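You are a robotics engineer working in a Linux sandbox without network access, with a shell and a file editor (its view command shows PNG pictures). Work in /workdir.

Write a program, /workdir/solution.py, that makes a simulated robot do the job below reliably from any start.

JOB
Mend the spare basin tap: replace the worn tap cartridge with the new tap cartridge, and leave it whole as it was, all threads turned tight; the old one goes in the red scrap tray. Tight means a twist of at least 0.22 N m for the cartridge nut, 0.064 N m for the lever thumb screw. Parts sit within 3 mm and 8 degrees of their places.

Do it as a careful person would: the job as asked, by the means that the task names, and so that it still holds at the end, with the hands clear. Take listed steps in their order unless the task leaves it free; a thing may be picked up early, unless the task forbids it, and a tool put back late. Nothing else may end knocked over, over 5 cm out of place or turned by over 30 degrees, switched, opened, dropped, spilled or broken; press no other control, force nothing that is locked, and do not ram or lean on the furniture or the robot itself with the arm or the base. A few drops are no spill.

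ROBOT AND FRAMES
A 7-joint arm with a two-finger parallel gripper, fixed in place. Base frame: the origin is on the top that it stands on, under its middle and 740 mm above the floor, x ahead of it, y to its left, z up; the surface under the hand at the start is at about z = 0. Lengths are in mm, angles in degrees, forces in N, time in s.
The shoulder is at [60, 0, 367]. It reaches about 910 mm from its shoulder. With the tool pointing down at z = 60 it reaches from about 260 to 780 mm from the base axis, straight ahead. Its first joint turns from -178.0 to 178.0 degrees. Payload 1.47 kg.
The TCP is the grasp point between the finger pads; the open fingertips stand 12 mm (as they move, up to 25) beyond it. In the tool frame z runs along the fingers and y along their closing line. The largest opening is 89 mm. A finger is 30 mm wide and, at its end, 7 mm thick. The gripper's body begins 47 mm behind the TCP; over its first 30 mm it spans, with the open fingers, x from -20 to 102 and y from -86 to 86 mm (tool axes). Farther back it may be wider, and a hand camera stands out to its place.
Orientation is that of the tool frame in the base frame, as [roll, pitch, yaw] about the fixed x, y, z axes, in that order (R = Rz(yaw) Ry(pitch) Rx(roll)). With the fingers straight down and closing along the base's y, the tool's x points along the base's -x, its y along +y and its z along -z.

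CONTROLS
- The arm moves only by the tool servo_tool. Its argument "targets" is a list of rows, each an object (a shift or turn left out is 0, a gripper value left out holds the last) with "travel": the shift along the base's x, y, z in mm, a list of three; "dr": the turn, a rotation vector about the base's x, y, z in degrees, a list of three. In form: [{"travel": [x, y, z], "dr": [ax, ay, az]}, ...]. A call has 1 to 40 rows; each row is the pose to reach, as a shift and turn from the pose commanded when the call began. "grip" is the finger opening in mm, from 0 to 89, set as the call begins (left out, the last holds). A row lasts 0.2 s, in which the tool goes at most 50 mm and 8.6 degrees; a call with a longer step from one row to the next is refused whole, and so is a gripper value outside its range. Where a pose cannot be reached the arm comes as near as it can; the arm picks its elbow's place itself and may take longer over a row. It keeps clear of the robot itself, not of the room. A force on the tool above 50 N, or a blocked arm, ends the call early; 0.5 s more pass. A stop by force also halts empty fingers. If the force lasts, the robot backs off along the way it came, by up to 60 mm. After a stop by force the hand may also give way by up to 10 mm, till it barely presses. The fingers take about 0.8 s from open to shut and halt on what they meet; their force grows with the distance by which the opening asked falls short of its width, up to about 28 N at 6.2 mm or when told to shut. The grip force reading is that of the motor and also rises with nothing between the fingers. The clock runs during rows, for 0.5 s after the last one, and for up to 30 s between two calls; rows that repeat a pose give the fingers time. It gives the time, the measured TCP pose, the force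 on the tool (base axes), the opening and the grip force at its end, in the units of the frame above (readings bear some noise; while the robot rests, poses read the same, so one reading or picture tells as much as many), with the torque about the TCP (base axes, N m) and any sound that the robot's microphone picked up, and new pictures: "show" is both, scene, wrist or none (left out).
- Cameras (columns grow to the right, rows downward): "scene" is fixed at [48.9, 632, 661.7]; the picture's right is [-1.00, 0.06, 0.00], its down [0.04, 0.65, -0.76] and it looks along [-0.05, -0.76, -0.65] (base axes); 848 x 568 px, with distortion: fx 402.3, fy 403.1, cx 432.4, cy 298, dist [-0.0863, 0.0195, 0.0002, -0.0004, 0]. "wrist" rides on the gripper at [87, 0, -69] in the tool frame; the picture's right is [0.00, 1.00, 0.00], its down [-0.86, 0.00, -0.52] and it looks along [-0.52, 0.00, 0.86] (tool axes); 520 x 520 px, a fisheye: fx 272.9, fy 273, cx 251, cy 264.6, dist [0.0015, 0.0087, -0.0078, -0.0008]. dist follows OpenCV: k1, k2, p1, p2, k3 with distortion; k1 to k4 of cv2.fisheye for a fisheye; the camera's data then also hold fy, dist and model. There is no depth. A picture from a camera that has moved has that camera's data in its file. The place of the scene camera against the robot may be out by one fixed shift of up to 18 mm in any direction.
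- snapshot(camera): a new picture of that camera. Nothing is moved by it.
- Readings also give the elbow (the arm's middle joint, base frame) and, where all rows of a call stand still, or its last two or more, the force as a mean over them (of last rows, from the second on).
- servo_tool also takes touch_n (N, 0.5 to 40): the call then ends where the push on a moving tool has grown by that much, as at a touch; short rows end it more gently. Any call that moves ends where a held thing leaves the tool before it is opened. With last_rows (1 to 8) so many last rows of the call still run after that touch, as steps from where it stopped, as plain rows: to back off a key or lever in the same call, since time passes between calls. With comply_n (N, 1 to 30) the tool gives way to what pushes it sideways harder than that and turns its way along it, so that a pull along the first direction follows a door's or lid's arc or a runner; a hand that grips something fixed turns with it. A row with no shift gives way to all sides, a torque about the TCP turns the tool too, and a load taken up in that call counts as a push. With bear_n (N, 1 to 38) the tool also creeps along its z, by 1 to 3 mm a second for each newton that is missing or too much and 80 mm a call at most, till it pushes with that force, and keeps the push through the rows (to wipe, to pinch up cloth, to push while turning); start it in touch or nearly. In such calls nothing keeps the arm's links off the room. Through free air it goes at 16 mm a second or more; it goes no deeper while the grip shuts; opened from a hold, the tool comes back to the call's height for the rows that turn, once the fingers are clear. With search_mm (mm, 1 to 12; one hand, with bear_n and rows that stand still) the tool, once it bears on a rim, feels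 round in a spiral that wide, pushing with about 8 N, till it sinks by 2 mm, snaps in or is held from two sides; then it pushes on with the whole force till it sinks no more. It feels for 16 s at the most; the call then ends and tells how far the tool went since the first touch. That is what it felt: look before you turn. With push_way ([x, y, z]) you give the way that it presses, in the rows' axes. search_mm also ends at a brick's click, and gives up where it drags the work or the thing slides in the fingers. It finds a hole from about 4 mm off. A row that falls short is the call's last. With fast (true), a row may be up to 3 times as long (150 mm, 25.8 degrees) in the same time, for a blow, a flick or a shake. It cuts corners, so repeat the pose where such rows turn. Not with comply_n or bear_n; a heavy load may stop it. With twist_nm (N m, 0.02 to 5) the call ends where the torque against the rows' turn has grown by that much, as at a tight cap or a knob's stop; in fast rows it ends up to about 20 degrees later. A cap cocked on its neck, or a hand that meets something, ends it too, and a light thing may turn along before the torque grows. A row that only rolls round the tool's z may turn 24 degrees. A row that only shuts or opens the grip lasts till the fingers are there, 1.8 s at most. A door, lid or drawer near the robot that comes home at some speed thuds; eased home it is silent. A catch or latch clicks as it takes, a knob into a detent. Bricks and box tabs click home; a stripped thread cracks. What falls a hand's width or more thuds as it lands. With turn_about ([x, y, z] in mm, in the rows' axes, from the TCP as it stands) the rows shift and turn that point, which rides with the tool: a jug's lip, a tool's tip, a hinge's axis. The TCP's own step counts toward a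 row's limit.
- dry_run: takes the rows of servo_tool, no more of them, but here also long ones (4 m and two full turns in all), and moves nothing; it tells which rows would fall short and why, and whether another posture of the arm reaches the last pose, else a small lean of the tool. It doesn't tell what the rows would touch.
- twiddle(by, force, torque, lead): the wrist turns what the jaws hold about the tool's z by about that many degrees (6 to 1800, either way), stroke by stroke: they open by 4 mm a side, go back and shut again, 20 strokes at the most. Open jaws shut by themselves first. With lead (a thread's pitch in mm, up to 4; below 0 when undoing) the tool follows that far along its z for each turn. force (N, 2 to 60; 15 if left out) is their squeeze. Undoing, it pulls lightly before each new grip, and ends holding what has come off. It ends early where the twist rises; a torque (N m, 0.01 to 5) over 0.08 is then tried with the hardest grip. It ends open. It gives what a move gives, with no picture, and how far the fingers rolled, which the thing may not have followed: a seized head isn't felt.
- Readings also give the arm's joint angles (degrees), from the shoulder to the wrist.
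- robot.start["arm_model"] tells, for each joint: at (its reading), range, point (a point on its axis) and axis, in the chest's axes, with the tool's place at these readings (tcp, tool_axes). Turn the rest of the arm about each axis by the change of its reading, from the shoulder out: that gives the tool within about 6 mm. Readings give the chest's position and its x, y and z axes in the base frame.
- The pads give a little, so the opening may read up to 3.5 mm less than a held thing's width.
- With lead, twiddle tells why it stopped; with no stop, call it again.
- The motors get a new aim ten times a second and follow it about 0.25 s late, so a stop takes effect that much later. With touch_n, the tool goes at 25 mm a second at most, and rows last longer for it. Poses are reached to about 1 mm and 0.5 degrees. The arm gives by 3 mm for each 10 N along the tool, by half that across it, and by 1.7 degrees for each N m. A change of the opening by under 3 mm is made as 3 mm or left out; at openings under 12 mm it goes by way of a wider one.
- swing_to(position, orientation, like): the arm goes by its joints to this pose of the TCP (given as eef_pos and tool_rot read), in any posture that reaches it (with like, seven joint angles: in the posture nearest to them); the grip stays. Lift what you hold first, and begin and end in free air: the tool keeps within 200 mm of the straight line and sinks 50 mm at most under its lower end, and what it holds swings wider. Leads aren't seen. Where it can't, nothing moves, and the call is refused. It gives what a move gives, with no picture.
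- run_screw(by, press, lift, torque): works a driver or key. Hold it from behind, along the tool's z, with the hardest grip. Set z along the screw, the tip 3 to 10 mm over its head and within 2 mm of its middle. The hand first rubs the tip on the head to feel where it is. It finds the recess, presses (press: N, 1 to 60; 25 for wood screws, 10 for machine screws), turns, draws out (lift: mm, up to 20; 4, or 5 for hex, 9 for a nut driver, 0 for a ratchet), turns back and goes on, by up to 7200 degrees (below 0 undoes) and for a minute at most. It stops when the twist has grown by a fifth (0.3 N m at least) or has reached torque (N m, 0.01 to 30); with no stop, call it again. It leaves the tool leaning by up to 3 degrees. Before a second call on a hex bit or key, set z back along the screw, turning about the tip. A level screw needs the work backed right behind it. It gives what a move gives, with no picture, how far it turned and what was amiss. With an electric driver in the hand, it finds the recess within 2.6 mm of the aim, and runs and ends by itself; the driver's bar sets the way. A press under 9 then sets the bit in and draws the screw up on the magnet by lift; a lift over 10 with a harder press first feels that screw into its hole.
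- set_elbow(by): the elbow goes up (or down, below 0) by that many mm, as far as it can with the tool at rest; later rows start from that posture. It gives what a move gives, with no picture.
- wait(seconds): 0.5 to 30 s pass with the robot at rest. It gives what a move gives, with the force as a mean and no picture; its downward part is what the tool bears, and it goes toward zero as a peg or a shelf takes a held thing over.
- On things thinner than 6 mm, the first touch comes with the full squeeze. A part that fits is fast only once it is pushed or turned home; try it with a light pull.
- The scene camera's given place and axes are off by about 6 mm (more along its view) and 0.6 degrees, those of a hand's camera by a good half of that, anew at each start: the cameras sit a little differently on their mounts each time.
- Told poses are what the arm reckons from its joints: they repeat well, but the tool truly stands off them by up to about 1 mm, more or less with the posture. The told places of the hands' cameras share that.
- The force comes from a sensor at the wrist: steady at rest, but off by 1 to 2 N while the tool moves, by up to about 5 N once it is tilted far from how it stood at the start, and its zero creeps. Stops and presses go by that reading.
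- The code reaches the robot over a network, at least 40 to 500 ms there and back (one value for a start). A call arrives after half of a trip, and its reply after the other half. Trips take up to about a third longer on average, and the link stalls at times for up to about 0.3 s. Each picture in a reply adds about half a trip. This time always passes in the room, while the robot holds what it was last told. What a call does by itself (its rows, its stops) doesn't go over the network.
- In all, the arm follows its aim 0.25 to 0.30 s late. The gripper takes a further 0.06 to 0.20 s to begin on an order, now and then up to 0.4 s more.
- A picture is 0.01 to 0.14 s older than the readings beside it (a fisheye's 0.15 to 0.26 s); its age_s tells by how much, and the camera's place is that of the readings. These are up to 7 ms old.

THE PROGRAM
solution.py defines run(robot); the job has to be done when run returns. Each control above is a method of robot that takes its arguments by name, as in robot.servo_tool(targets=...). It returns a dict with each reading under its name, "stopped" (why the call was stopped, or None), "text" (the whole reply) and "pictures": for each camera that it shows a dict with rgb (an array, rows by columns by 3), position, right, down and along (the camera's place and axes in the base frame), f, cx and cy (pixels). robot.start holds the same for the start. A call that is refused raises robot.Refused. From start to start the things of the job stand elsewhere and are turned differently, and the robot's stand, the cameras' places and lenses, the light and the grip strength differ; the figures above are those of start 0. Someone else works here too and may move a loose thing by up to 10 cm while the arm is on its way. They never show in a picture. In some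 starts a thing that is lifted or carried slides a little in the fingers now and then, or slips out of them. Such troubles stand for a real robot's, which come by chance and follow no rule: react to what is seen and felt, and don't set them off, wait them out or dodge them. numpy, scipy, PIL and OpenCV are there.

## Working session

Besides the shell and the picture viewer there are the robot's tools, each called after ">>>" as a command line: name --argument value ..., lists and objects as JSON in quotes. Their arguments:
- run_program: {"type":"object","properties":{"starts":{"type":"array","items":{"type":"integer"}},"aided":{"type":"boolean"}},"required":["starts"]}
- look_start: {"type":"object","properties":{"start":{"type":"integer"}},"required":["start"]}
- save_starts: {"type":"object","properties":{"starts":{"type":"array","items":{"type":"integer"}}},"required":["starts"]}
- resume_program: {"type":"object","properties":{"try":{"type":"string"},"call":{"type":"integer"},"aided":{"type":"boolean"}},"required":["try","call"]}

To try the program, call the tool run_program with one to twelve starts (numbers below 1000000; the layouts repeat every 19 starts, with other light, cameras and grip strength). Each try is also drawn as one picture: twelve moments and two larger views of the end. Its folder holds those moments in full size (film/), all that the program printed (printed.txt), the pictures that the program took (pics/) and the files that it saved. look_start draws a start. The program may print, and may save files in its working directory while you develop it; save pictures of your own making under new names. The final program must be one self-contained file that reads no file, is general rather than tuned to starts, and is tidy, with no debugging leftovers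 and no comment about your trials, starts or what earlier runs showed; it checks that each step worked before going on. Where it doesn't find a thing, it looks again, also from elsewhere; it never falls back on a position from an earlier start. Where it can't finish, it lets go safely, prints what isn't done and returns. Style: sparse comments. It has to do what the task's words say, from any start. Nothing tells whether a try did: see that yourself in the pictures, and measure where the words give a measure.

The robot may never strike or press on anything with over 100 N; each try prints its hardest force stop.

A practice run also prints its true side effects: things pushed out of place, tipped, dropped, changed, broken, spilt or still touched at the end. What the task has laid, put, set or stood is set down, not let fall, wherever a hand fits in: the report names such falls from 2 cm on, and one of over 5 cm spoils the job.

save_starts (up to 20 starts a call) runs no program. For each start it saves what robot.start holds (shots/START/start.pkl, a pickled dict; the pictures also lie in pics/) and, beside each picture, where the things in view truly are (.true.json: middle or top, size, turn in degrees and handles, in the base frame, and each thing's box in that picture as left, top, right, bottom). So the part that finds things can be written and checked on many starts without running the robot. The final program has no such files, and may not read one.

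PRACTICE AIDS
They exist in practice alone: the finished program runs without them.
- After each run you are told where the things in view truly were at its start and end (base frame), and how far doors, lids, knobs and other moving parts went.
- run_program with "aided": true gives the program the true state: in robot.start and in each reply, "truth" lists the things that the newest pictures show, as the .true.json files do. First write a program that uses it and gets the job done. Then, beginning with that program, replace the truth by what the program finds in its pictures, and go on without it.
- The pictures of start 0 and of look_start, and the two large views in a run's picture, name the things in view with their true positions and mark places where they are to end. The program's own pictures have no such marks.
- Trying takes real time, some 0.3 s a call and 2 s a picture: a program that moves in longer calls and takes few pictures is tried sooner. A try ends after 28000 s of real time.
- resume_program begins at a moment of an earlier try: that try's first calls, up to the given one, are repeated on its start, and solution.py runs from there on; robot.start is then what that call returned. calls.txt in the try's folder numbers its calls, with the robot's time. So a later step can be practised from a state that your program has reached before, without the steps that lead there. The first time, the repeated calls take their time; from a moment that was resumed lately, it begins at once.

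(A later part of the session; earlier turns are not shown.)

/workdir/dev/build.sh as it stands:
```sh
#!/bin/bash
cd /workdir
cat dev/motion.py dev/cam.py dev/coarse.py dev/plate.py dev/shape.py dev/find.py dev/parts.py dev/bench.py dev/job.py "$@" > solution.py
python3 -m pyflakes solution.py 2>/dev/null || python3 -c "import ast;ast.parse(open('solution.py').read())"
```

```bash
cd /workdir; cat dev/parts.py dev/bench.py; sed -n 270,290p dev/job.py
```

```text
@dataclass(eq=False)
class Part:
    name: str
    shape: Shape
    lies: tuple  # roll and pitch of each way it may come to rest
    width: float  # between the pads
    seat: float  # height of its foot when fitted
    hold: float  # TCP over its foot
    top: float  # over its foot, where the fingertips press on it
    free: float  # over its seat: clear of the tap,
    entered: float  # on its way in,
    rests: float  # and all the way in, but not yet fastened
    pitch: float = 0.
    tight: float = 0.  # N m


ROUND = ((0, 0), (0, 90), (0, 180))
CARTRIDGE = Shape([(0, 0), (12.5, 0), (12.5, 38), (5.8, 38), (5.8, 65), (0, 65)])
SCREW = Part('thumb screw', Shape([(0, 0), (1.8, 0), (1.8, 6), (10.8, 6), (10.8, 19.5), (0, 20)]), ROUND + ((0, 30),),
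             width=22, seat=162, hold=33, top=20, free=10, entered=4, rests=4, pitch=1., tight=0.09)
LEVER = Part('lever', Shape([(8, 0), (21, 0), (21, 21), (3.5, 21)], hollow=13,
                            blade=[(22, 0, 16.5), (83, 0, 28)], dots=[(2.6, 21, 15), (2.6, 21, -15)]),
             ((0, 0), (180, -5), (90, 9), (-90, 9), (0, -90), (0, 88)),
             width=42, seat=147, hold=27, top=20.9, free=17, entered=8, rests=3)
DOME = Part('dome', Shape([(22.3, 0), (24, 0), (24, 34), (21, 39), (9, 39)], hollow=35), ROUND,
            width=48, seat=107, hold=33, top=39.3, free=34, entered=13, rests=3.5)
NUT = Part('cartridge nut', Shape([(17.7, 0), (20.5, 0), (20.5, 25), (9, 25)], hollow=23), ROUND,
           width=41, seat=112, hold=29, top=25, free=31, entered=12, rests=5.5, pitch=1.5, tight=0.27)
WORN, NEW = (Part(age + ' cartridge', CARTRIDGE, ROUND[:2], width=10, seat=95, hold=69, top=38, free=28, entered=16,
                  rests=2) for age in ('worn', 'new'))


def attitudes(part, leaning):
    """The ways in which a part may lie on a level floor, or lean on something."""
    lies = part.lies
    if leaning and part is LEVER:
        lies = [(roll, pitch) for roll in range(0, 360, 30) for pitch in (-20, 0, 20)]
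    elif leaning:
        lies = [(0, pitch) for pitch in range(20, 180, 25)]
    for roll, pitch in lies:
        plain = part is not LEVER and pitch % 180 == 0
        for yaw in range(0, 1 if plain else 360, 10 if part is LEVER else 15):
            yield Rot.from_euler('xyz', (roll, pitch, yaw), degrees=True)


def fit_pose(views, part, point, reach, edge=np.min, leaning=False):
    """Score and pose of a part within reach of a point that is level with its lowest (or highest) edge."""
    shifts = grid(reach, 2., (-1.,))
    found = sorted((slide(views, part.shape, part.shape.resting(rot, point, edge), shifts, 2.)
                    for rot in attitudes(part, leaning)), key=first)
    return max((refine(views, part.shape, pose) for _, pose in found[-5:]), key=first)


def difference(old, new):
    """How much two pictures of one place differ, apart from light and small shifts."""
    old, new = (log - cv2.GaussianBlur(log, (0, 0), 18) for log in (old, new))
    near = np.ones((3, 3))
    return np.clip(np.maximum(new - cv2.dilate(old, near), cv2.erode(old, near) - new).max(-1) - 0.08, 0, 0.6)


def hidden(view, points, balls):
    """Which of the points lie in line with one of the balls (x, y, z, radius)."""
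    rays, middles = unit(points - view.origin), balls[:, :3] - view.origin
    return ((middles ** 2).sum(1) - (rays @ middles.T) ** 2 < (balls[:, 3] + 4) ** 2).any(-1)


class Slab(namedtuple('Slab', 'middle yaw half')):
    """A level rectangle; yaw is its long way."""

    def holds(self, points, margin=0.):
        local = (points - self.middle) @ turn(self.yaw).as_matrix()
        return (np.abs(local[..., :2]) < np.subtract(self.half, margin)).all(-1)

    def rim(self, z, inset, radius=6):
        a, b = np.subtract(self.half, inset)
        local = [(x, y, 0) for x in np.linspace(-a, a, 12) for y in (-b, b)]
        local += [(x, y, 0) for x in (-a, a) for y in np.linspace(-b, b, 10)[1:-1]]
        return [(*p, radius) for p in at(self.middle, z - radius) + turn(self.yaw).apply(local)]


Grip = namedtuple('Grip', 'place yaw lean lean_after width spare')


def hand_boxes(opening):
    """Fingertips, fingers, body, camera and wrist as boxes in the tool's axes."""
    w = opening / 2
    return np.array([[(-15, w, 0), (15, w + 8, FINGERTIP)], [(-15, -w - 8, 0), (15, -w, FINGERTIP)],
                     [(-15, w, -47), (15, w + 20, 0)], [(-15, -w - 20, -47), (15, -w, 0)],
                     [(-27, -w - 43, -85), (27, w + 43, -47)], [(20, -20, -130), (102, 20, -50)],
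                     [(-58, -20, -130), (0, 20, -85)], [(-45, -55, -330), (45, 55, -85)]])


def corners(boxes):
    return np.vstack([box(*b.T) for b in boxes])


class Bench:
    """Where things are. A part in `loose` is off the tap; its pose is None while it is held or astray.

    `blocked` holds unseen obstacles, `cramped` the places a part had to be moved from, and `snags` the places and
    yaws at which the open fingers were stopped on their way down.
    """

    def __init__(self):
        self.board = self.plate = self.tray = self.axis = None
        self.loose, self.blocked, self.cramped, self.snags = {NEW: None}, [], [], []

    front = property(lambda self: self.plate.yaw + 90)
    facing = property(lambda self: self.plate.yaw + 270)

    def floor(self, points):
        z = np.zeros(points.shape[:-1])
        for slab, level in ((self.board, BOARD_Z), (self.plate, PLATE_Z), (self.tray, TRAY_Z)):
            z = np.where(slab.holds(points), level, z) if slab else z
        return z

    def seated(self, part):
        return Pose(at(self.axis, part.seat), turn(self.front))

    def things(self, but=None):
        """The tap and the parts as balls (x, y, z, radius)."""
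        balls = [(*at(self.axis, z), 27) for z in range(35, 100, 12)]
        balls += [(*at(self.axis + r * way(self.front), 74), 16) for r in range(30, 101, 10)]
        for part in (SCREW, LEVER, DOME, NUT, WORN, NEW):
            pose = self.loose.get(part, self.seated(part))
            if pose and part is not but:
                balls += [(*(pose.place + pose.rot.apply(p)), radius) for p, radius in part.shape.balls]
        return np.array(balls)

    def room(self, places, rot, boxes, but):
        """The least gap to other things, and to the leaflet behind the board, with the TCP at each of the places."""
        rims = self.plate.rim(PLATE_Z, 6) + (self.tray.rim(TRAY_RIM, 2) if self.tray else [])
        balls = np.vstack([self.things(but)] + rims + self.blocked)
        local = (balls[:, :3] - places[:, None]) @ rot.as_matrix()
        gaps = [(np.linalg.norm(local - np.clip(local, *b), axis=-1) - balls[:, 3]).min(1) for b in boxes]
        ahead, ends = way(self.board.yaw + 90), rot.apply(corners(boxes))
        behind = np.maximum((places - self.board.middle) @ ahead + BOARD_HALF[1] + 20, 25) + 0.3 * places[:, 2]
        return np.min(gaps + [behind + (ends @ (ahead + 0.3 * UP)).min()], 0)

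    def snagged(self, places, yaw):
        return sum((apart(places, place) < 12) * (abs(wrap(yaw - was, 180)) < 25) for place, was in self.snags)

    def comfort(self, part, place, yaw):
        """Above zero where the hand can take a standing part in the usual grip."""
        rot = attitude(yaw, 0)
        room = self.room(place + part.hold * UP[None], rot, hand_boxes(part.width + SPARE), part)[0]
        return min(room, 8) + 1 - 0.3 * strain(yaw, place) - stretch(place, rot) - 12 * self.snagged(place, yaw)

    def in_tray(self, part, pose):
        points = part.shape.points(pose)
        return self.tray and self.tray.holds(points).all() and points[:, 2].min() < TRAY_Z + 8

    def free_places(self, part, grip, lean, opening):
        """Hand places and yaws that set a held part down on the board, the best first."""
        spots = self.board.middle + turn(self.board.yaw).apply(box(range(-380, 381, 10), range(-70, 101, 10), [0]))
        spots = spots[(apart(spots, self.axis) > 135) & (np.abs(apart(spots, 0 * UP) - 540) < 200)]
        own = part.shape.points(grip)
        boxes = np.concatenate([hand_boxes(opening), [(own.min(0), own.max(0))]])
        options, cost = [], 0.3 * apart(spots, self.axis) + 0.6 * np.maximum(apart(spots, 0 * UP) - 660, 0)
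        cost += sum(25 * (apart(spots, spot) < 50) for spot in self.cramped)
        for swing in range(-180, 180, 30):
            yaw, rot = self.facing + swing, attitude(self.facing + swing, lean)
            places = spots - rot.apply(part.shape.centre(grip))
            places[:, 2] = BOARD_Z - rot.apply(np.vstack([own, corners(boxes[:-1])]))[:, 2].min()
            room = self.room(places, rot, boxes, part)
            flat = (self.floor(places[:, None] + rot.apply(corners(boxes[-1:]))) == BOARD_Z).all(1)
            value = 8 * np.minimum(room, 15) + 2 * np.minimum(room, 25) - cost - 1e4 * ((room < 4) | ~flat)
            wrist = (places - rot.apply(270 * UP) - self.board.middle) @ way(self.board.yaw)
            value -= 5 * stretch(places, rot) + 0.5 * np.maximum(np.abs(wrist) - BOARD_HALF[0], 0)
            best = value.argmax()
            nose, askew = bearing((rot * grip.rot).apply((1, 0, 0))), swing
            if part is LEVER:  # upside down, it is best turned over with its blade toward the robot
                askew = wrap(nose - (bearing(-spots[best]) if tilt(rot * grip.rot) > 120 else self.front))
            worth = value[best] - 4 * strain(yaw, places[best]) - abs(askew) * (0.1 if lean else 1)
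            options.append((worth, places[best], yaw))
        return [(place, yaw) for value, place, yaw in sorted(options, key=first, reverse=True) if value > -5e3]

    def sides(self, part, pose):
        """Where the fingers can close on a part as it lies: yaw, width, points to cover, tilts to turn it to."""
        shape, axis = part.shape, pose.rot.apply(UP)
        radius, low, high = max(shape.walls)
        wall = pose.place + np.outer(np.arange(low + 0.5, high), axis)
        stages = () if part is WORN else (0, 90) if part is LEVER else [pitch for _, pitch in part.lies]
        if part is LEVER:
            yaws = bearing(pose.rot.apply((0, 1, 0))) + np.array([90, 270])
            blade = pose.place + pose.rot.apply(np.linspace(*shape.blade, 61)[18:25])
            return [(yaw, *side) for yaw in yaws for side in ((2 * radius, wall, stages), (18, blade, ()))]
        if not 10 < tilt(pose.rot) < 170:
            return [(self.facing + a, 2 * radius, wall, stages) for a in range(0, 360, 30)]
        length, ends = np.ptp(shape.points(pose) @ way(bearing(axis))), shape.centre(pose) + box([0], [0], range(-4, 5))
        return ([(bearing(axis) + a, 2 * radius, wall, stages) for a in (0, 180)] +
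                [(bearing(axis) + a, length, ends, ()) for a in (90, 270)] +
                [(bearing(axis) + a, 2 * radius, wall, ()) for a in (45, 135, 225, 315) if part is SCREW])

    def holds(self, part, pose, wall, yaw, lean, opening):
        """Places of the TCP at which the pads cover the points of `wall`, and how good each is."""
        rot, boxes = attitude(yaw, lean), hand_boxes(opening)
        places = wall.mean(0) + turn(yaw).apply(box(range(-30, 31, 2), [0], range(-10, 60)))
        local = (wall - places[:, None]) @ rot.as_matrix()
        depth = np.minimum(15 - np.abs(local[..., 0]), FINGERTIP - 1 - local[..., 2])
        value = 4 * np.minimum(np.clip(depth / 5, 0, 1).sum(1), 12) - 0.3 * np.abs(local[..., 0].mean(1))
        ok = (value > 12) & (local[..., 2].min(1) > -5)
        ends = places[ok, None] + rot.apply(corners(boxes))
        ok[ok] = (ends[..., 2] - self.floor(ends)).min(1) > 1
        own = np.vstack([part.shape.points(pose)[::3] - above * UP for above in (0, 12, 24, 36)])
        own = (own - places[ok, None]) @ rot.as_matrix()
        ok[ok] = ~np.any([((own > low) & (own < high)).all(-1).any(-1) for low, high in boxes[4:]], 0)
        places, value = places[ok], value[ok]
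        room = self.room(places, rot, boxes, part)
        value += 6 * np.minimum(room, 5) - 1e4 * (room < -2) + 0.2 * (places - wall.mean(0))[:, 2] - 0.2 * abs(lean)
        value -= 3 * strain(yaw, wall[0]) + 5 * stretch(wall[0], rot) + 50 * self.snagged(places, yaw)
        return places, value

    def grips(self, part, pose):
        """Ways to take a part and turn it toward upright, the best first."""
        shape, axis, lying, options = part.shape, pose.rot.apply(UP), tilt(pose.rot), []
        points, nose = shape.points(pose), pose.rot.apply((1, 0, 0)) if part is LEVER else axis
        for (yaw, width, wall, stages), spare, lean in product(self.sides(part, pose), (SPARE, 10), range(-40, 66, 5)):
            places, value = self.holds(part, pose, wall, yaw, lean, width + spare)
            value += 2 * spare + 10 * (nose @ way(yaw) < 0) - 0.01 * abs(wrap(yaw - self.facing))
            rot, signed = attitude(yaw, lean), bearing((axis[2], axis @ way(yaw)))
            turns = {(round(wrap(s * end - signed)), end) for end in stages for s in (1, -1) if end < lying - 10}
            for by, end in turns | {(0, lying)}:
                if not (len(places) and -52 <= lean + by <= 67):
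                    continue
                up = (rot * attitude(yaw, lean + by).inv()).apply(UP)
                lowest, tips = (points @ up).min(), (rot.apply(corners(hand_boxes(width + spare))) @ up).min()
                fall = np.maximum(lowest + 1 - places @ up - tips, 0)
                sinks = shape.centre(pose) @ up - lowest - shape.middle[2]
                worth = value + (60 + 0.3 * (lying - end)) * (by != 0) - 0.2 * abs(lean + by) - 4 * fall
                worth -= 1e4 * ((fall > (15 if end else 2)) | (by != 0 and sinks > 20))
                options.append((worth.max(), Grip(places[worth.argmax()], yaw, lean, lean + by, width, spare)))
        return [grip for worth, grip in sorted(options, key=first, reverse=True) if worth > -5e3]
            raise Trouble('it is stuck')
        hand.move(at(hand.p, max(hand.p[2], CARRY)), step=8 if hand.p[2] > 130 else 25, hold=0)

    def put_down(self, floor):
        """Lowers the held part till it touches, lets go and backs away from it."""
        hand, part, grip = self.hand, self.held.part, self.held.grip
        rot, width = attitude(hand.yaw, hand.lean), hand.load
        z = floor - rot.apply(np.vstack([part.shape.points(grip), corners(hand_boxes(width))]))[:, 2].min()
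        met = not hand.move(at(hand.p, z + 60), hold=0) if self.held.usual else hand.grope(z + 60)
        if met or hand.touch(z + 16, 3, 5):
            self.bench.blocked.append((*at(hand.p, floor + 10), 35))
            raise Trouble('something is in the way')
        if not hand.touch(z - 10, 2, 2.5):
            raise Trouble('there is nothing to set it on')
        pose = part.shape.resting(rot * grip.rot, at(hand.pos + rot.apply(part.shape.centre(grip)), floor))
        hand.release(width)
        self.bench.loose[part] = pose
        hand.move(hand.p + 55 * UP, step=20)
        return pose

    def let_down(self):
```

```bash
cd /workdir; dev/build.sh dev/dbg.py dev/inject.py; wc -l solution.py
```

```text
1476 solution.py
```

>>> run_program --starts '[110,112,119,120,121,122,123,124,125,126]' --aided true

```text
start 110: the program ran to its end; ended at 926 s after 410 calls; force stops 0; side effects: none; picture: runs/031_start110/film.png
truly, at the start (base frame, mm): new tap cartridge middle [479.0, 125.0, 45.0], turned -3.0 degrees; tap dome middle [534.0, 11.0, 127.0], turned 135.0 degrees; tap lever middle [557.0, 34.0, 162.0], turned 135.0 degrees; lever thumb screw middle [534.0, 11.0, 172.0], turned 135.0 degrees; red scrap tray inside top [283.0, 212.0, 16.0], turned 135.0 degrees; tap leaflet middle [357.0, -263.0, 133.0], turned 127.0 degrees; spare basin tap middle [561.0, 38.0, 66.0], turned 135.0 degrees
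truly, at the end (base frame, mm): tap dome middle [534.0, 11.0, 127.0], turned 135.0 degrees; tap lever middle [557.0, 34.0, 162.0], turned 135.0 degrees; lever thumb screw middle [534.0, 11.0, 172.0], turned 88.0 degrees; worn tap cartridge middle [287.0, 214.0, 49.0], turned 134.0 degrees; red scrap tray inside top [283.0, 212.0, 16.0], turned 135.0 degrees; spare basin tap middle [561.0, 38.0, 66.0], turned 135.0 degrees; tap repair board middle [544.0, 21.0, 6.0], turned 135.0 degrees; tap leaflet middle [357.0, -263.0, 133.0], turned 127.0 degrees; red scrap tray middle [283.0, 212.0, 23.0], turned 135.0 degrees
TROUBLE fit ['lever', 0] it does not go on call 331
The tap is mended.

start 112: the program ran to its end; ended at 1848 s after 676 calls; force stops 0; side effects: none; picture: runs/031_start112/film.png
truly, at the start (base frame, mm): new tap cartridge middle [523.0, 148.0, 45.0], turned 73.0 degrees; tap dome middle [640.0, -25.0, 127.0], turned 135.0 degrees; tap lever middle [663.0, -2.0, 162.0], turned 135.0 degrees; lever thumb screw middle [640.0, -25.0, 172.0], turned 135.0 degrees; red scrap tray inside top [389.0, 177.0, 16.0], turned 135.0 degrees; red scrap tray middle [389.0, 177.0, 23.0], turned 135.0 degrees
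truly, at the end (base frame, mm): tap dome middle [640.0, -24.0, 127.0], turned 135.0 degrees; tap lever middle [663.0, -2.0, 162.0], turned 135.0 degrees; lever thumb screw middle [640.0, -24.0, 172.0], turned 4.0 degrees; worn tap cartridge middle [395.0, 178.0, 49.0], turned 135.0 degrees; red scrap tray inside top [389.0, 177.0, 16.0], turned 135.0 degrees; spare basin tap middle [667.0, 2.0, 66.0], turned 135.0 degrees; tap repair board middle [650.0, -14.0, 6.0], turned 135.0 degrees; tap leaflet middle [400.0, -260.0, 133.0], turned 119.0 degrees; red scrap tray middle [389.0, 177.0, 23.0], turned 135.0 degrees
DROP lever call 90
TROUBLE remove ['lever', 0] it slipped out of the fingers call 92
TROUBLE remove ['lever', 1] it could not be stood upright call 289
DROP lever call 484
TROUBLE fit ['lever', 0] it slipped out of the fingers call 486
The tap is mended.

start 119: the program ran to its end; ended at 1821 s after 874 calls; force stops 0; side effects: none; picture: runs/031_start119/film.png
truly, at the start (base frame, mm): new tap cartridge middle [525.0, 128.0, 45.0], turned 33.0 degrees; tap dome middle [640.0, -24.0, 127.0], turned 135.0 degrees; tap lever middle [663.0, -1.0, 162.0], turned 135.0 degrees; lever thumb screw middle [640.0, -24.0, 172.0], turned 135.0 degrees; red scrap tray inside top [489.0, 222.0, 16.0], turned -148.0 degrees; tap leaflet middle [442.0, -247.0, 133.0], turned 142.0 degrees
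truly, at the end (base frame, mm): tap dome middle [636.0, -25.0, 127.0], turned 135.0 degrees; tap lever middle [660.0, -3.0, 162.0], turned 134.0 degrees; lever thumb screw middle [636.0, -25.0, 172.0], turned 124.0 degrees; worn tap cartridge middle [494.0, 224.0, 49.0], turned 135.0 degrees; red scrap tray inside top [489.0, 222.0, 16.0], turned -148.0 degrees; spare basin tap middle [664.0, 1.0, 66.0], turned 134.0 degrees; tap repair board middle [651.0, -14.0, 6.0], turned 135.0 degrees; tap leaflet middle [442.0, -247.0, 133.0], turned 142.0 degrees; red scrap tray middle [489.0, 222.0, 23.0], turned -148.0 degrees
DROP thumb screw call 73
TROUBLE remove ['thumb screw', 0] it slipped out of the fingers call 75
DROP dome call 152
TROUBLE remove ['dome', 0] it slipped out of the fingers call 154
DROP cartridge nut call 228
TROUBLE remove ['cartridge nut', 0] it slipped out of the fingers call 230
TROUBLE fit ['new cartridge', 0] it does not go on call 419
TROUBLE fit ['new cartridge', 1] it does not go on call 523
TROUBLE fit ['cartridge nut', 0] it does not go on call 680
DROP cartridge nut call 714
TROUBLE fit ['cartridge nut', 1] it slipped out of the fingers call 716
The tap is mended.

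start 120: the program ran to its end; ended at 1140 s after 549 calls; force stops 0; side effects: none; picture: runs/031_start120/film.png
truly, at the start (base frame, mm): new tap cartridge middle [454.0, 80.0, 45.0], turned 21.0 degrees; tap dome middle [605.0, -60.0, 127.0], turned 135.0 degrees; tap lever middle [628.0, -37.0, 162.0], turned 135.0 degrees; lever thumb screw middle [605.0, -60.0, 172.0], turned 135.0 degrees; red scrap tray inside top [353.0, 142.0, 16.0], turned 135.0 degrees; tap leaflet middle [367.0, -226.0, 133.0], turned 140.0 degrees; spare basin tap middle [632.0, -33.0, 66.0], turned 135.0 degrees; tap repair board middle [615.0, -49.0, 6.0], turned 135.0 degrees
truly, at the end (base frame, mm): tap dome middle [604.0, -59.0, 127.0], turned 135.0 degrees; tap lever middle [627.0, -36.0, 162.0], turned 135.0 degrees; lever thumb screw middle [604.0, -59.0, 172.0], turned 95.0 degrees; worn tap cartridge middle [358.0, 147.0, 49.0], turned 136.0 degrees; red scrap tray inside top [353.0, 142.0, 16.0], turned 135.0 degrees; spare basin tap middle [631.0, -32.0, 66.0], turned 135.0 degrees; tap repair board middle [615.0, -49.0, 6.0], turned 135.0 degrees; tap leaflet middle [367.0, -226.0, 133.0], turned 140.0 degrees; red scrap tray middle [353.0, 142.0, 23.0], turned 135.0 degrees
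DROP lever call 91
TROUBLE remove ['lever', 0] it slipped out of the fingers call 93
DROP lever call 119
TROUBLE remove ['lever', 1] it slipped out of the fingers call 121
DROP cartridge nut call 281
TROUBLE fit ['cartridge nut', 0] it slipped out of the fingers call 283
DROP cartridge nut call 384
TROUBLE fit ['cartridge nut', 1] it slipped out of the fingers call 386
The tap is mended.

start 121: the program ran to its end; ended at 836 s after 384 calls; force stops 0; side effects: none; picture: runs/031_start121/film.png
truly, at the start (base frame, mm): new tap cartridge middle [395.0, 180.0, 45.0], turned 0.0 degrees; tap dome middle [569.0, 46.0, 127.0], turned 135.0 degrees; tap lever middle [592.0, 69.0, 162.0], turned 135.0 degrees; lever thumb screw middle [569.0, 46.0, 172.0], turned 135.0 degrees; red scrap tray inside top [318.0, 248.0, 16.0], turned 135.0 degrees; tap leaflet middle [314.0, -202.0, 133.0], turned 132.0 degrees; spare basin tap middle [596.0, 73.0, 66.0], turned 135.0 degrees; tap repair board middle [580.0, 57.0, 6.0], turned 135.0 degrees
truly, at the end (base frame, mm): tap dome middle [569.0, 46.0, 127.0], turned 135.0 degrees; tap lever middle [592.0, 69.0, 162.0], turned 136.0 degrees; lever thumb screw middle [569.0, 46.0, 172.0], turned 81.0 degrees; worn tap cartridge middle [325.0, 249.0, 49.0], turned 134.0 degrees; red scrap tray inside top [318.0, 248.0, 16.0], turned 135.0 degrees; spare basin tap middle [596.0, 73.0, 66.0], turned 135.0 degrees; tap repair board middle [580.0, 57.0, 6.0], turned 135.0 degrees; tap leaflet middle [314.0, -202.0, 133.0], turned 132.0 degrees; red scrap tray middle [318.0, 248.0, 23.0], turned 135.0 degrees
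DROP lever call 92
TROUBLE remove ['lever', 0] it slipped out of the fingers call 94
DROP lever call 300
TROUBLE fit ['lever', 0] it slipped out of the fingers call 302
The tap is mended.

start 122: the program ran to its end; ended at 1381 s after 612 calls; force stops 0; side effects: none; picture: runs/031_start122/film.png
truly, at the start (base frame, mm): new tap cartridge middle [275.0, 565.0, 45.0], turned 3.0 degrees; tap dome middle [520.0, 485.0, 127.0], turned 180.0 degrees; tap lever middle [520.0, 518.0, 162.0], turned 180.0 degrees; lever thumb screw middle [520.0, 485.0, 172.0], turned 180.0 degrees; red scrap tray inside top [200.0, 450.0, 16.0], turned 180.0 degrees; tap leaflet middle [471.0, 135.0, 133.0], turned 172.0 degrees
truly, at the end (base frame, mm): tap dome middle [520.0, 485.0, 127.0], turned -136.0 degrees; tap lever middle [520.0, 518.0, 162.0], turned 180.0 degrees; lever thumb screw middle [520.0, 485.0, 172.0], turned 105.0 degrees; worn tap cartridge middle [200.0, 452.0, 27.0], turned 179.0 degrees; red scrap tray inside top [200.0, 450.0, 16.0], turned -180.0 degrees; spare basin tap middle [520.0, 523.0, 66.0], turned 180.0 degrees; tap repair board middle [520.0, 500.0, 6.0], turned 180.0 degrees; tap leaflet middle [471.0, 135.0, 133.0], turned 172.0 degrees; red scrap tray middle [200.0, 450.0, 23.0], turned -180.0 degrees
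DROP thumb screw call 78
TROUBLE remove ['thumb screw', 0] it slipped out of the fingers call 80
DROP dome call 221
TROUBLE remove ['dome', 0] it slipped out of the fingers call 223
DROP worn cartridge call 307
TROUBLE remove ['worn cartridge', 0] it slipped out of the fingers call 309
DROP new cartridge call 381
TROUBLE fit ['new cartridge', 0] it slipped out of the fingers call 383
The tap is mended.

start 123: the program ran to its end; ended at 775 s after 355 calls; force stops 0; side effects: none; picture: runs/031_start123/film.png
truly, at the start (base frame, mm): new tap cartridge middle [571.0, 37.0, 45.0], turned 10.0 degrees; tap dome middle [711.0, -24.0, 127.0], turned 135.0 degrees; tap lever middle [734.0, -1.0, 162.0], turned 135.0 degrees; lever thumb screw middle [711.0, -24.0, 172.0], turned 135.0 degrees; red scrap tray inside top [546.0, 212.0, 16.0], turned -73.0 degrees; tap leaflet middle [478.0, -242.0, 133.0], turned 119.0 degrees
truly, at the end (base frame, mm): tap dome middle [710.0, -24.0, 127.0], turned 50.0 degrees; tap lever middle [734.0, -1.0, 162.0], turned 135.0 degrees; lever thumb screw middle [710.0, -24.0, 172.0], turned 80.0 degrees; worn tap cartridge middle [550.0, 215.0, 49.0], turned 135.0 degrees; red scrap tray inside top [546.0, 213.0, 16.0], turned -73.0 degrees; spare basin tap middle [737.0, 3.0, 66.0], turned 135.0 degrees; tap repair board middle [721.0, -14.0, 6.0], turned 135.0 degrees; tap leaflet middle [478.0, -242.0, 133.0], turned 119.0 degrees; red scrap tray middle [546.0, 213.0, 23.0], turned -73.0 degrees
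DROP dome call 112
TROUBLE remove ['dome', 0] it slipped out of the fingers call 114
The tap is mended.

start 124: the program ran to its end; ended at 1070 s after 471 calls; force stops 0; side effects: none; picture: runs/031_start124/film.png
truly, at the start (base frame, mm): new tap cartridge middle [593.0, 220.0, 45.0], turned -90.0 degrees; tap dome middle [605.0, 11.0, 127.0], turned 135.0 degrees; tap lever middle [628.0, 34.0, 162.0], turned 135.0 degrees; lever thumb screw middle [605.0, 11.0, 172.0], turned 135.0 degrees; red scrap tray inside top [353.0, 212.0, 16.0], turned 135.0 degrees; tap leaflet middle [337.0, -182.0, 133.0], turned 142.0 degrees; spare basin tap middle [632.0, 38.0, 66.0], turned 135.0 degrees; tap repair board middle [615.0, 21.0, 6.0], turned 135.0 degrees; red scrap tray middle [353.0, 212.0, 23.0], turned 135.0 degrees
truly, at the end (base frame, mm): tap dome middle [604.0, 10.0, 127.0], turned 134.0 degrees; tap lever middle [627.0, 33.0, 162.0], turned 135.0 degrees; lever thumb screw middle [604.0, 10.0, 172.0], turned 84.0 degrees; worn tap cartridge middle [357.0, 213.0, 49.0], turned 135.0 degrees; red scrap tray inside top [353.0, 212.0, 16.0], turned 135.0 degrees; spare basin tap middle [631.0, 37.0, 66.0], turned 135.0 degrees; tap repair board middle [615.0, 21.0, 6.0], turned 135.0 degrees; tap leaflet middle [337.0, -182.0, 133.0], turned 142.0 degrees; red scrap tray middle [353.0, 212.0, 23.0], turned 135.0 degrees
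DROP lever call 90
TROUBLE remove ['lever', 0] it slipped out of the fingers call 92
DROP cartridge nut call 250
TROUBLE fit ['cartridge nut', 0] it slipped out of the fingers call 252
DROP lever call 338
TROUBLE fit ['lever', 0] it does not go on call 383
The tap is mended.

start 125: the program ran to its end; ended at 1225 s after 585 calls; force stops 0; side effects: none; picture: runs/031_start125/film.png
truly, at the start (base frame, mm): new tap cartridge middle [519.0, 144.0, 45.0], turned 44.0 degrees; tap dome middle [675.0, 11.0, 127.0], turned 135.0 degrees; tap lever middle [698.0, 34.0, 162.0], turned 135.0 degrees; lever thumb screw middle [675.0, 11.0, 172.0], turned 135.0 degrees; red scrap tray inside top [424.0, 212.0, 16.0], turned 135.0 degrees; tap leaflet middle [496.0, -214.0, 133.0], turned 129.0 degrees
truly, at the end (base frame, mm): tap dome middle [675.0, 12.0, 127.0], turned 89.0 degrees; tap lever middle [698.0, 34.0, 162.0], turned 134.0 degrees; lever thumb screw middle [675.0, 12.0, 172.0], turned 138.0 degrees; worn tap cartridge middle [428.0, 217.0, 49.0], turned 135.0 degrees; red scrap tray inside top [424.0, 213.0, 16.0], turned 135.0 degrees; spare basin tap middle [702.0, 38.0, 66.0], turned 135.0 degrees; tap repair board middle [686.0, 22.0, 6.0], turned 135.0 degrees; tap leaflet middle [496.0, -214.0, 133.0], turned 129.0 degrees; red scrap tray middle [424.0, 213.0, 23.0], turned 135.0 degrees
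DROP thumb screw call 72
TROUBLE remove ['thumb screw', 0] it slipped out of the fingers call 74
DROP thumb screw call 106
TROUBLE remove ['thumb screw', 1] it slipped out of the fingers call 108
DROP dome call 244
TROUBLE remove ['dome', 0] it slipped out of the fingers call 246
DROP new cartridge call 381
TROUBLE fit ['new cartridge', 0] it slipped out of the fingers call 383
The tap is mended.

start 126: the program ran to its end; ended at 1301 s after 563 calls; force stops 0; side effects: none; picture: runs/031_start126/film.png
truly, at the start (base frame, mm): new tap cartridge middle [353.0, 474.0, 45.0], turned -102.0 degrees; tap dome middle [520.0, 485.0, 127.0], turned 180.0 degrees; tap lever middle [520.0, 518.0, 162.0], turned 180.0 degrees; lever thumb screw middle [520.0, 485.0, 172.0], turned 180.0 degrees; red scrap tray inside top [249.0, 530.0, 16.0], turned 145.0 degrees; tap leaflet middle [494.0, 166.0, 133.0], turned 164.0 degrees; spare basin tap middle [520.0, 523.0, 66.0], turned 180.0 degrees
truly, at the end (base frame, mm): tap dome middle [520.0, 485.0, 127.0], turned 180.0 degrees; tap lever middle [520.0, 517.0, 162.0], turned -179.0 degrees; lever thumb screw middle [520.0, 485.0, 172.0], turned -144.0 degrees; worn tap cartridge middle [253.0, 534.0, 49.0], turned 179.0 degrees; red scrap tray inside top [249.0, 530.0, 16.0], turned 145.0 degrees; spare basin tap middle [520.0, 523.0, 66.0], turned -180.0 degrees; tap repair board middle [520.0, 500.0, 6.0], turned 180.0 degrees; tap leaflet middle [494.0, 166.0, 133.0], turned 164.0 degrees; red scrap tray middle [249.0, 530.0, 23.0], turned 145.0 degrees
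DROP lever call 87
TROUBLE remove ['lever', 0] it slipped out of the fingers call 89
DROP thumb screw call 335
TROUBLE fit ['thumb screw', 0] it slipped out of the fingers call 337
DROP thumb screw call 401
TROUBLE fit ['thumb screw', 1] it slipped out of the fingers call 403
The tap is mended.
```

```bash
cd /workdir; grep -n "== over_tap\|TROUBLE\|DROP\|== centre_on_tap\|== lower_on\|== take_cart" runs/031_start119/log.txt | cut -c1-170 | head -70
```

```text
25:   == over_tap [] (array([640.84, -25.18,   0.  ]), np.float64(45.26980792985145)) cpu 0.1
40:   == centre_on_tap [] (array([640.15, -24.65,   0.  ]), array([-0.7 ,  0.53,  0.  ]), np.float64(-0.09999999999999432)) cpu 0.1
46:   == over_tap [] (array([640.2 , -24.78,   0.  ]), np.float64(45.27607251487946)) cpu 0.1
88:DROP thumb screw call 73
91:TROUBLE remove ['thumb screw', 0] it slipped out of the fingers call 75
96:   == over_tap [] (array([640.86, -24.9 ,   0.  ]), np.float64(45.32790905548317)) cpu 0.1
167:   == over_tap [] (array([640.49, -24.79,   0.  ]), np.float64(45.44453453101023)) cpu 0.1
190:   == over_tap [] (array([640.62, -25.23,   0.  ]), np.float64(45.29081604158777)) cpu 0.1
197:DROP dome call 152
200:TROUBLE remove ['dome', 0] it slipped out of the fingers call 154
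206:   == over_tap [] (array([640.5 , -25.03,   0.  ]), np.float64(45.3619843899596)) cpu 0.1
228:   == over_tap [] (array([640.09, -24.67,   0.  ]), np.float64(45.37331256861351)) cpu 0.1
252:   == over_tap [] (array([640.49, -24.82,   0.  ]), np.float64(45.35117677029696)) cpu 0.1
294:DROP cartridge nut call 228
297:TROUBLE remove ['cartridge nut', 0] it slipped out of the fingers call 230
303:   == over_tap [] (array([640.35, -24.37,   0.  ]), np.float64(45.372104782922335)) cpu 0.1
429:   == over_tap [] (array([640.61, -24.81,   0.  ]), np.float64(45.30193869954264)) cpu 0.1
477:   == take_cartridge [] True cpu 3.6
481:   == over_tap [] (array([640.56, -24.94,   0.  ]), np.float64(45.32842474245956)) cpu 0.1
531:TROUBLE fit ['new cartridge', 0] it does not go on call 419
592:   == take_cartridge [] True cpu 3.9
596:   == over_tap [] (array([640.28, -24.44,   0.  ]), np.float64(45.327957672621125)) cpu 0.1
653:TROUBLE fit ['new cartridge', 1] it does not go on call 523
750:   == take_cartridge [] True cpu 2.9
754:   == over_tap [] (array([640.56, -24.63,   0.  ]), np.float64(45.33951562684052)) cpu 0.1
758:   == lower_on ['new cartridge'] None cpu 0.1
785:   == over_tap [] (array([640.4 , -24.65,   0.  ]), np.float64(45.346612957431326)) cpu 0.1
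844:TROUBLE fit ['cartridge nut', 0] it does not go on call 680
900:DROP cartridge nut call 714
903:TROUBLE fit ['cartridge nut', 1] it slipped out of the fingers call 716
909:   == over_tap [] (array([636.73, -24.04,   0.  ]), np.float64(44.095740482015295)) cpu 0.1
996:   == over_tap [] (array([636.64, -25.38,   0.  ]), np.float64(44.064362826882274)) cpu 0.1
1000:   == lower_on ['cartridge nut'] None cpu 0.1
1031:   == over_tap [] (array([636.88, -25.36,   0.  ]), np.float64(44.1843604457132)) cpu 0.1
1035:   == lower_on ['dome'] None cpu 0.1
1062:   == over_tap [] (array([637.02, -24.88,   0.  ]), np.float64(44.1939943720297)) cpu 0.1
1069:   == lower_on ['lever'] None cpu 0.1
1083:   == over_tap [] (array([636.53, -25.28,   0.  ]), np.float64(44.177814896011654)) cpu 0.1
1103:   == over_tap [] (array([636.33, -24.62,   0.  ]), np.float64(44.13092001031788)) cpu 0.1
1110:   == lower_on ['thumb screw'] None cpu 0.1
```

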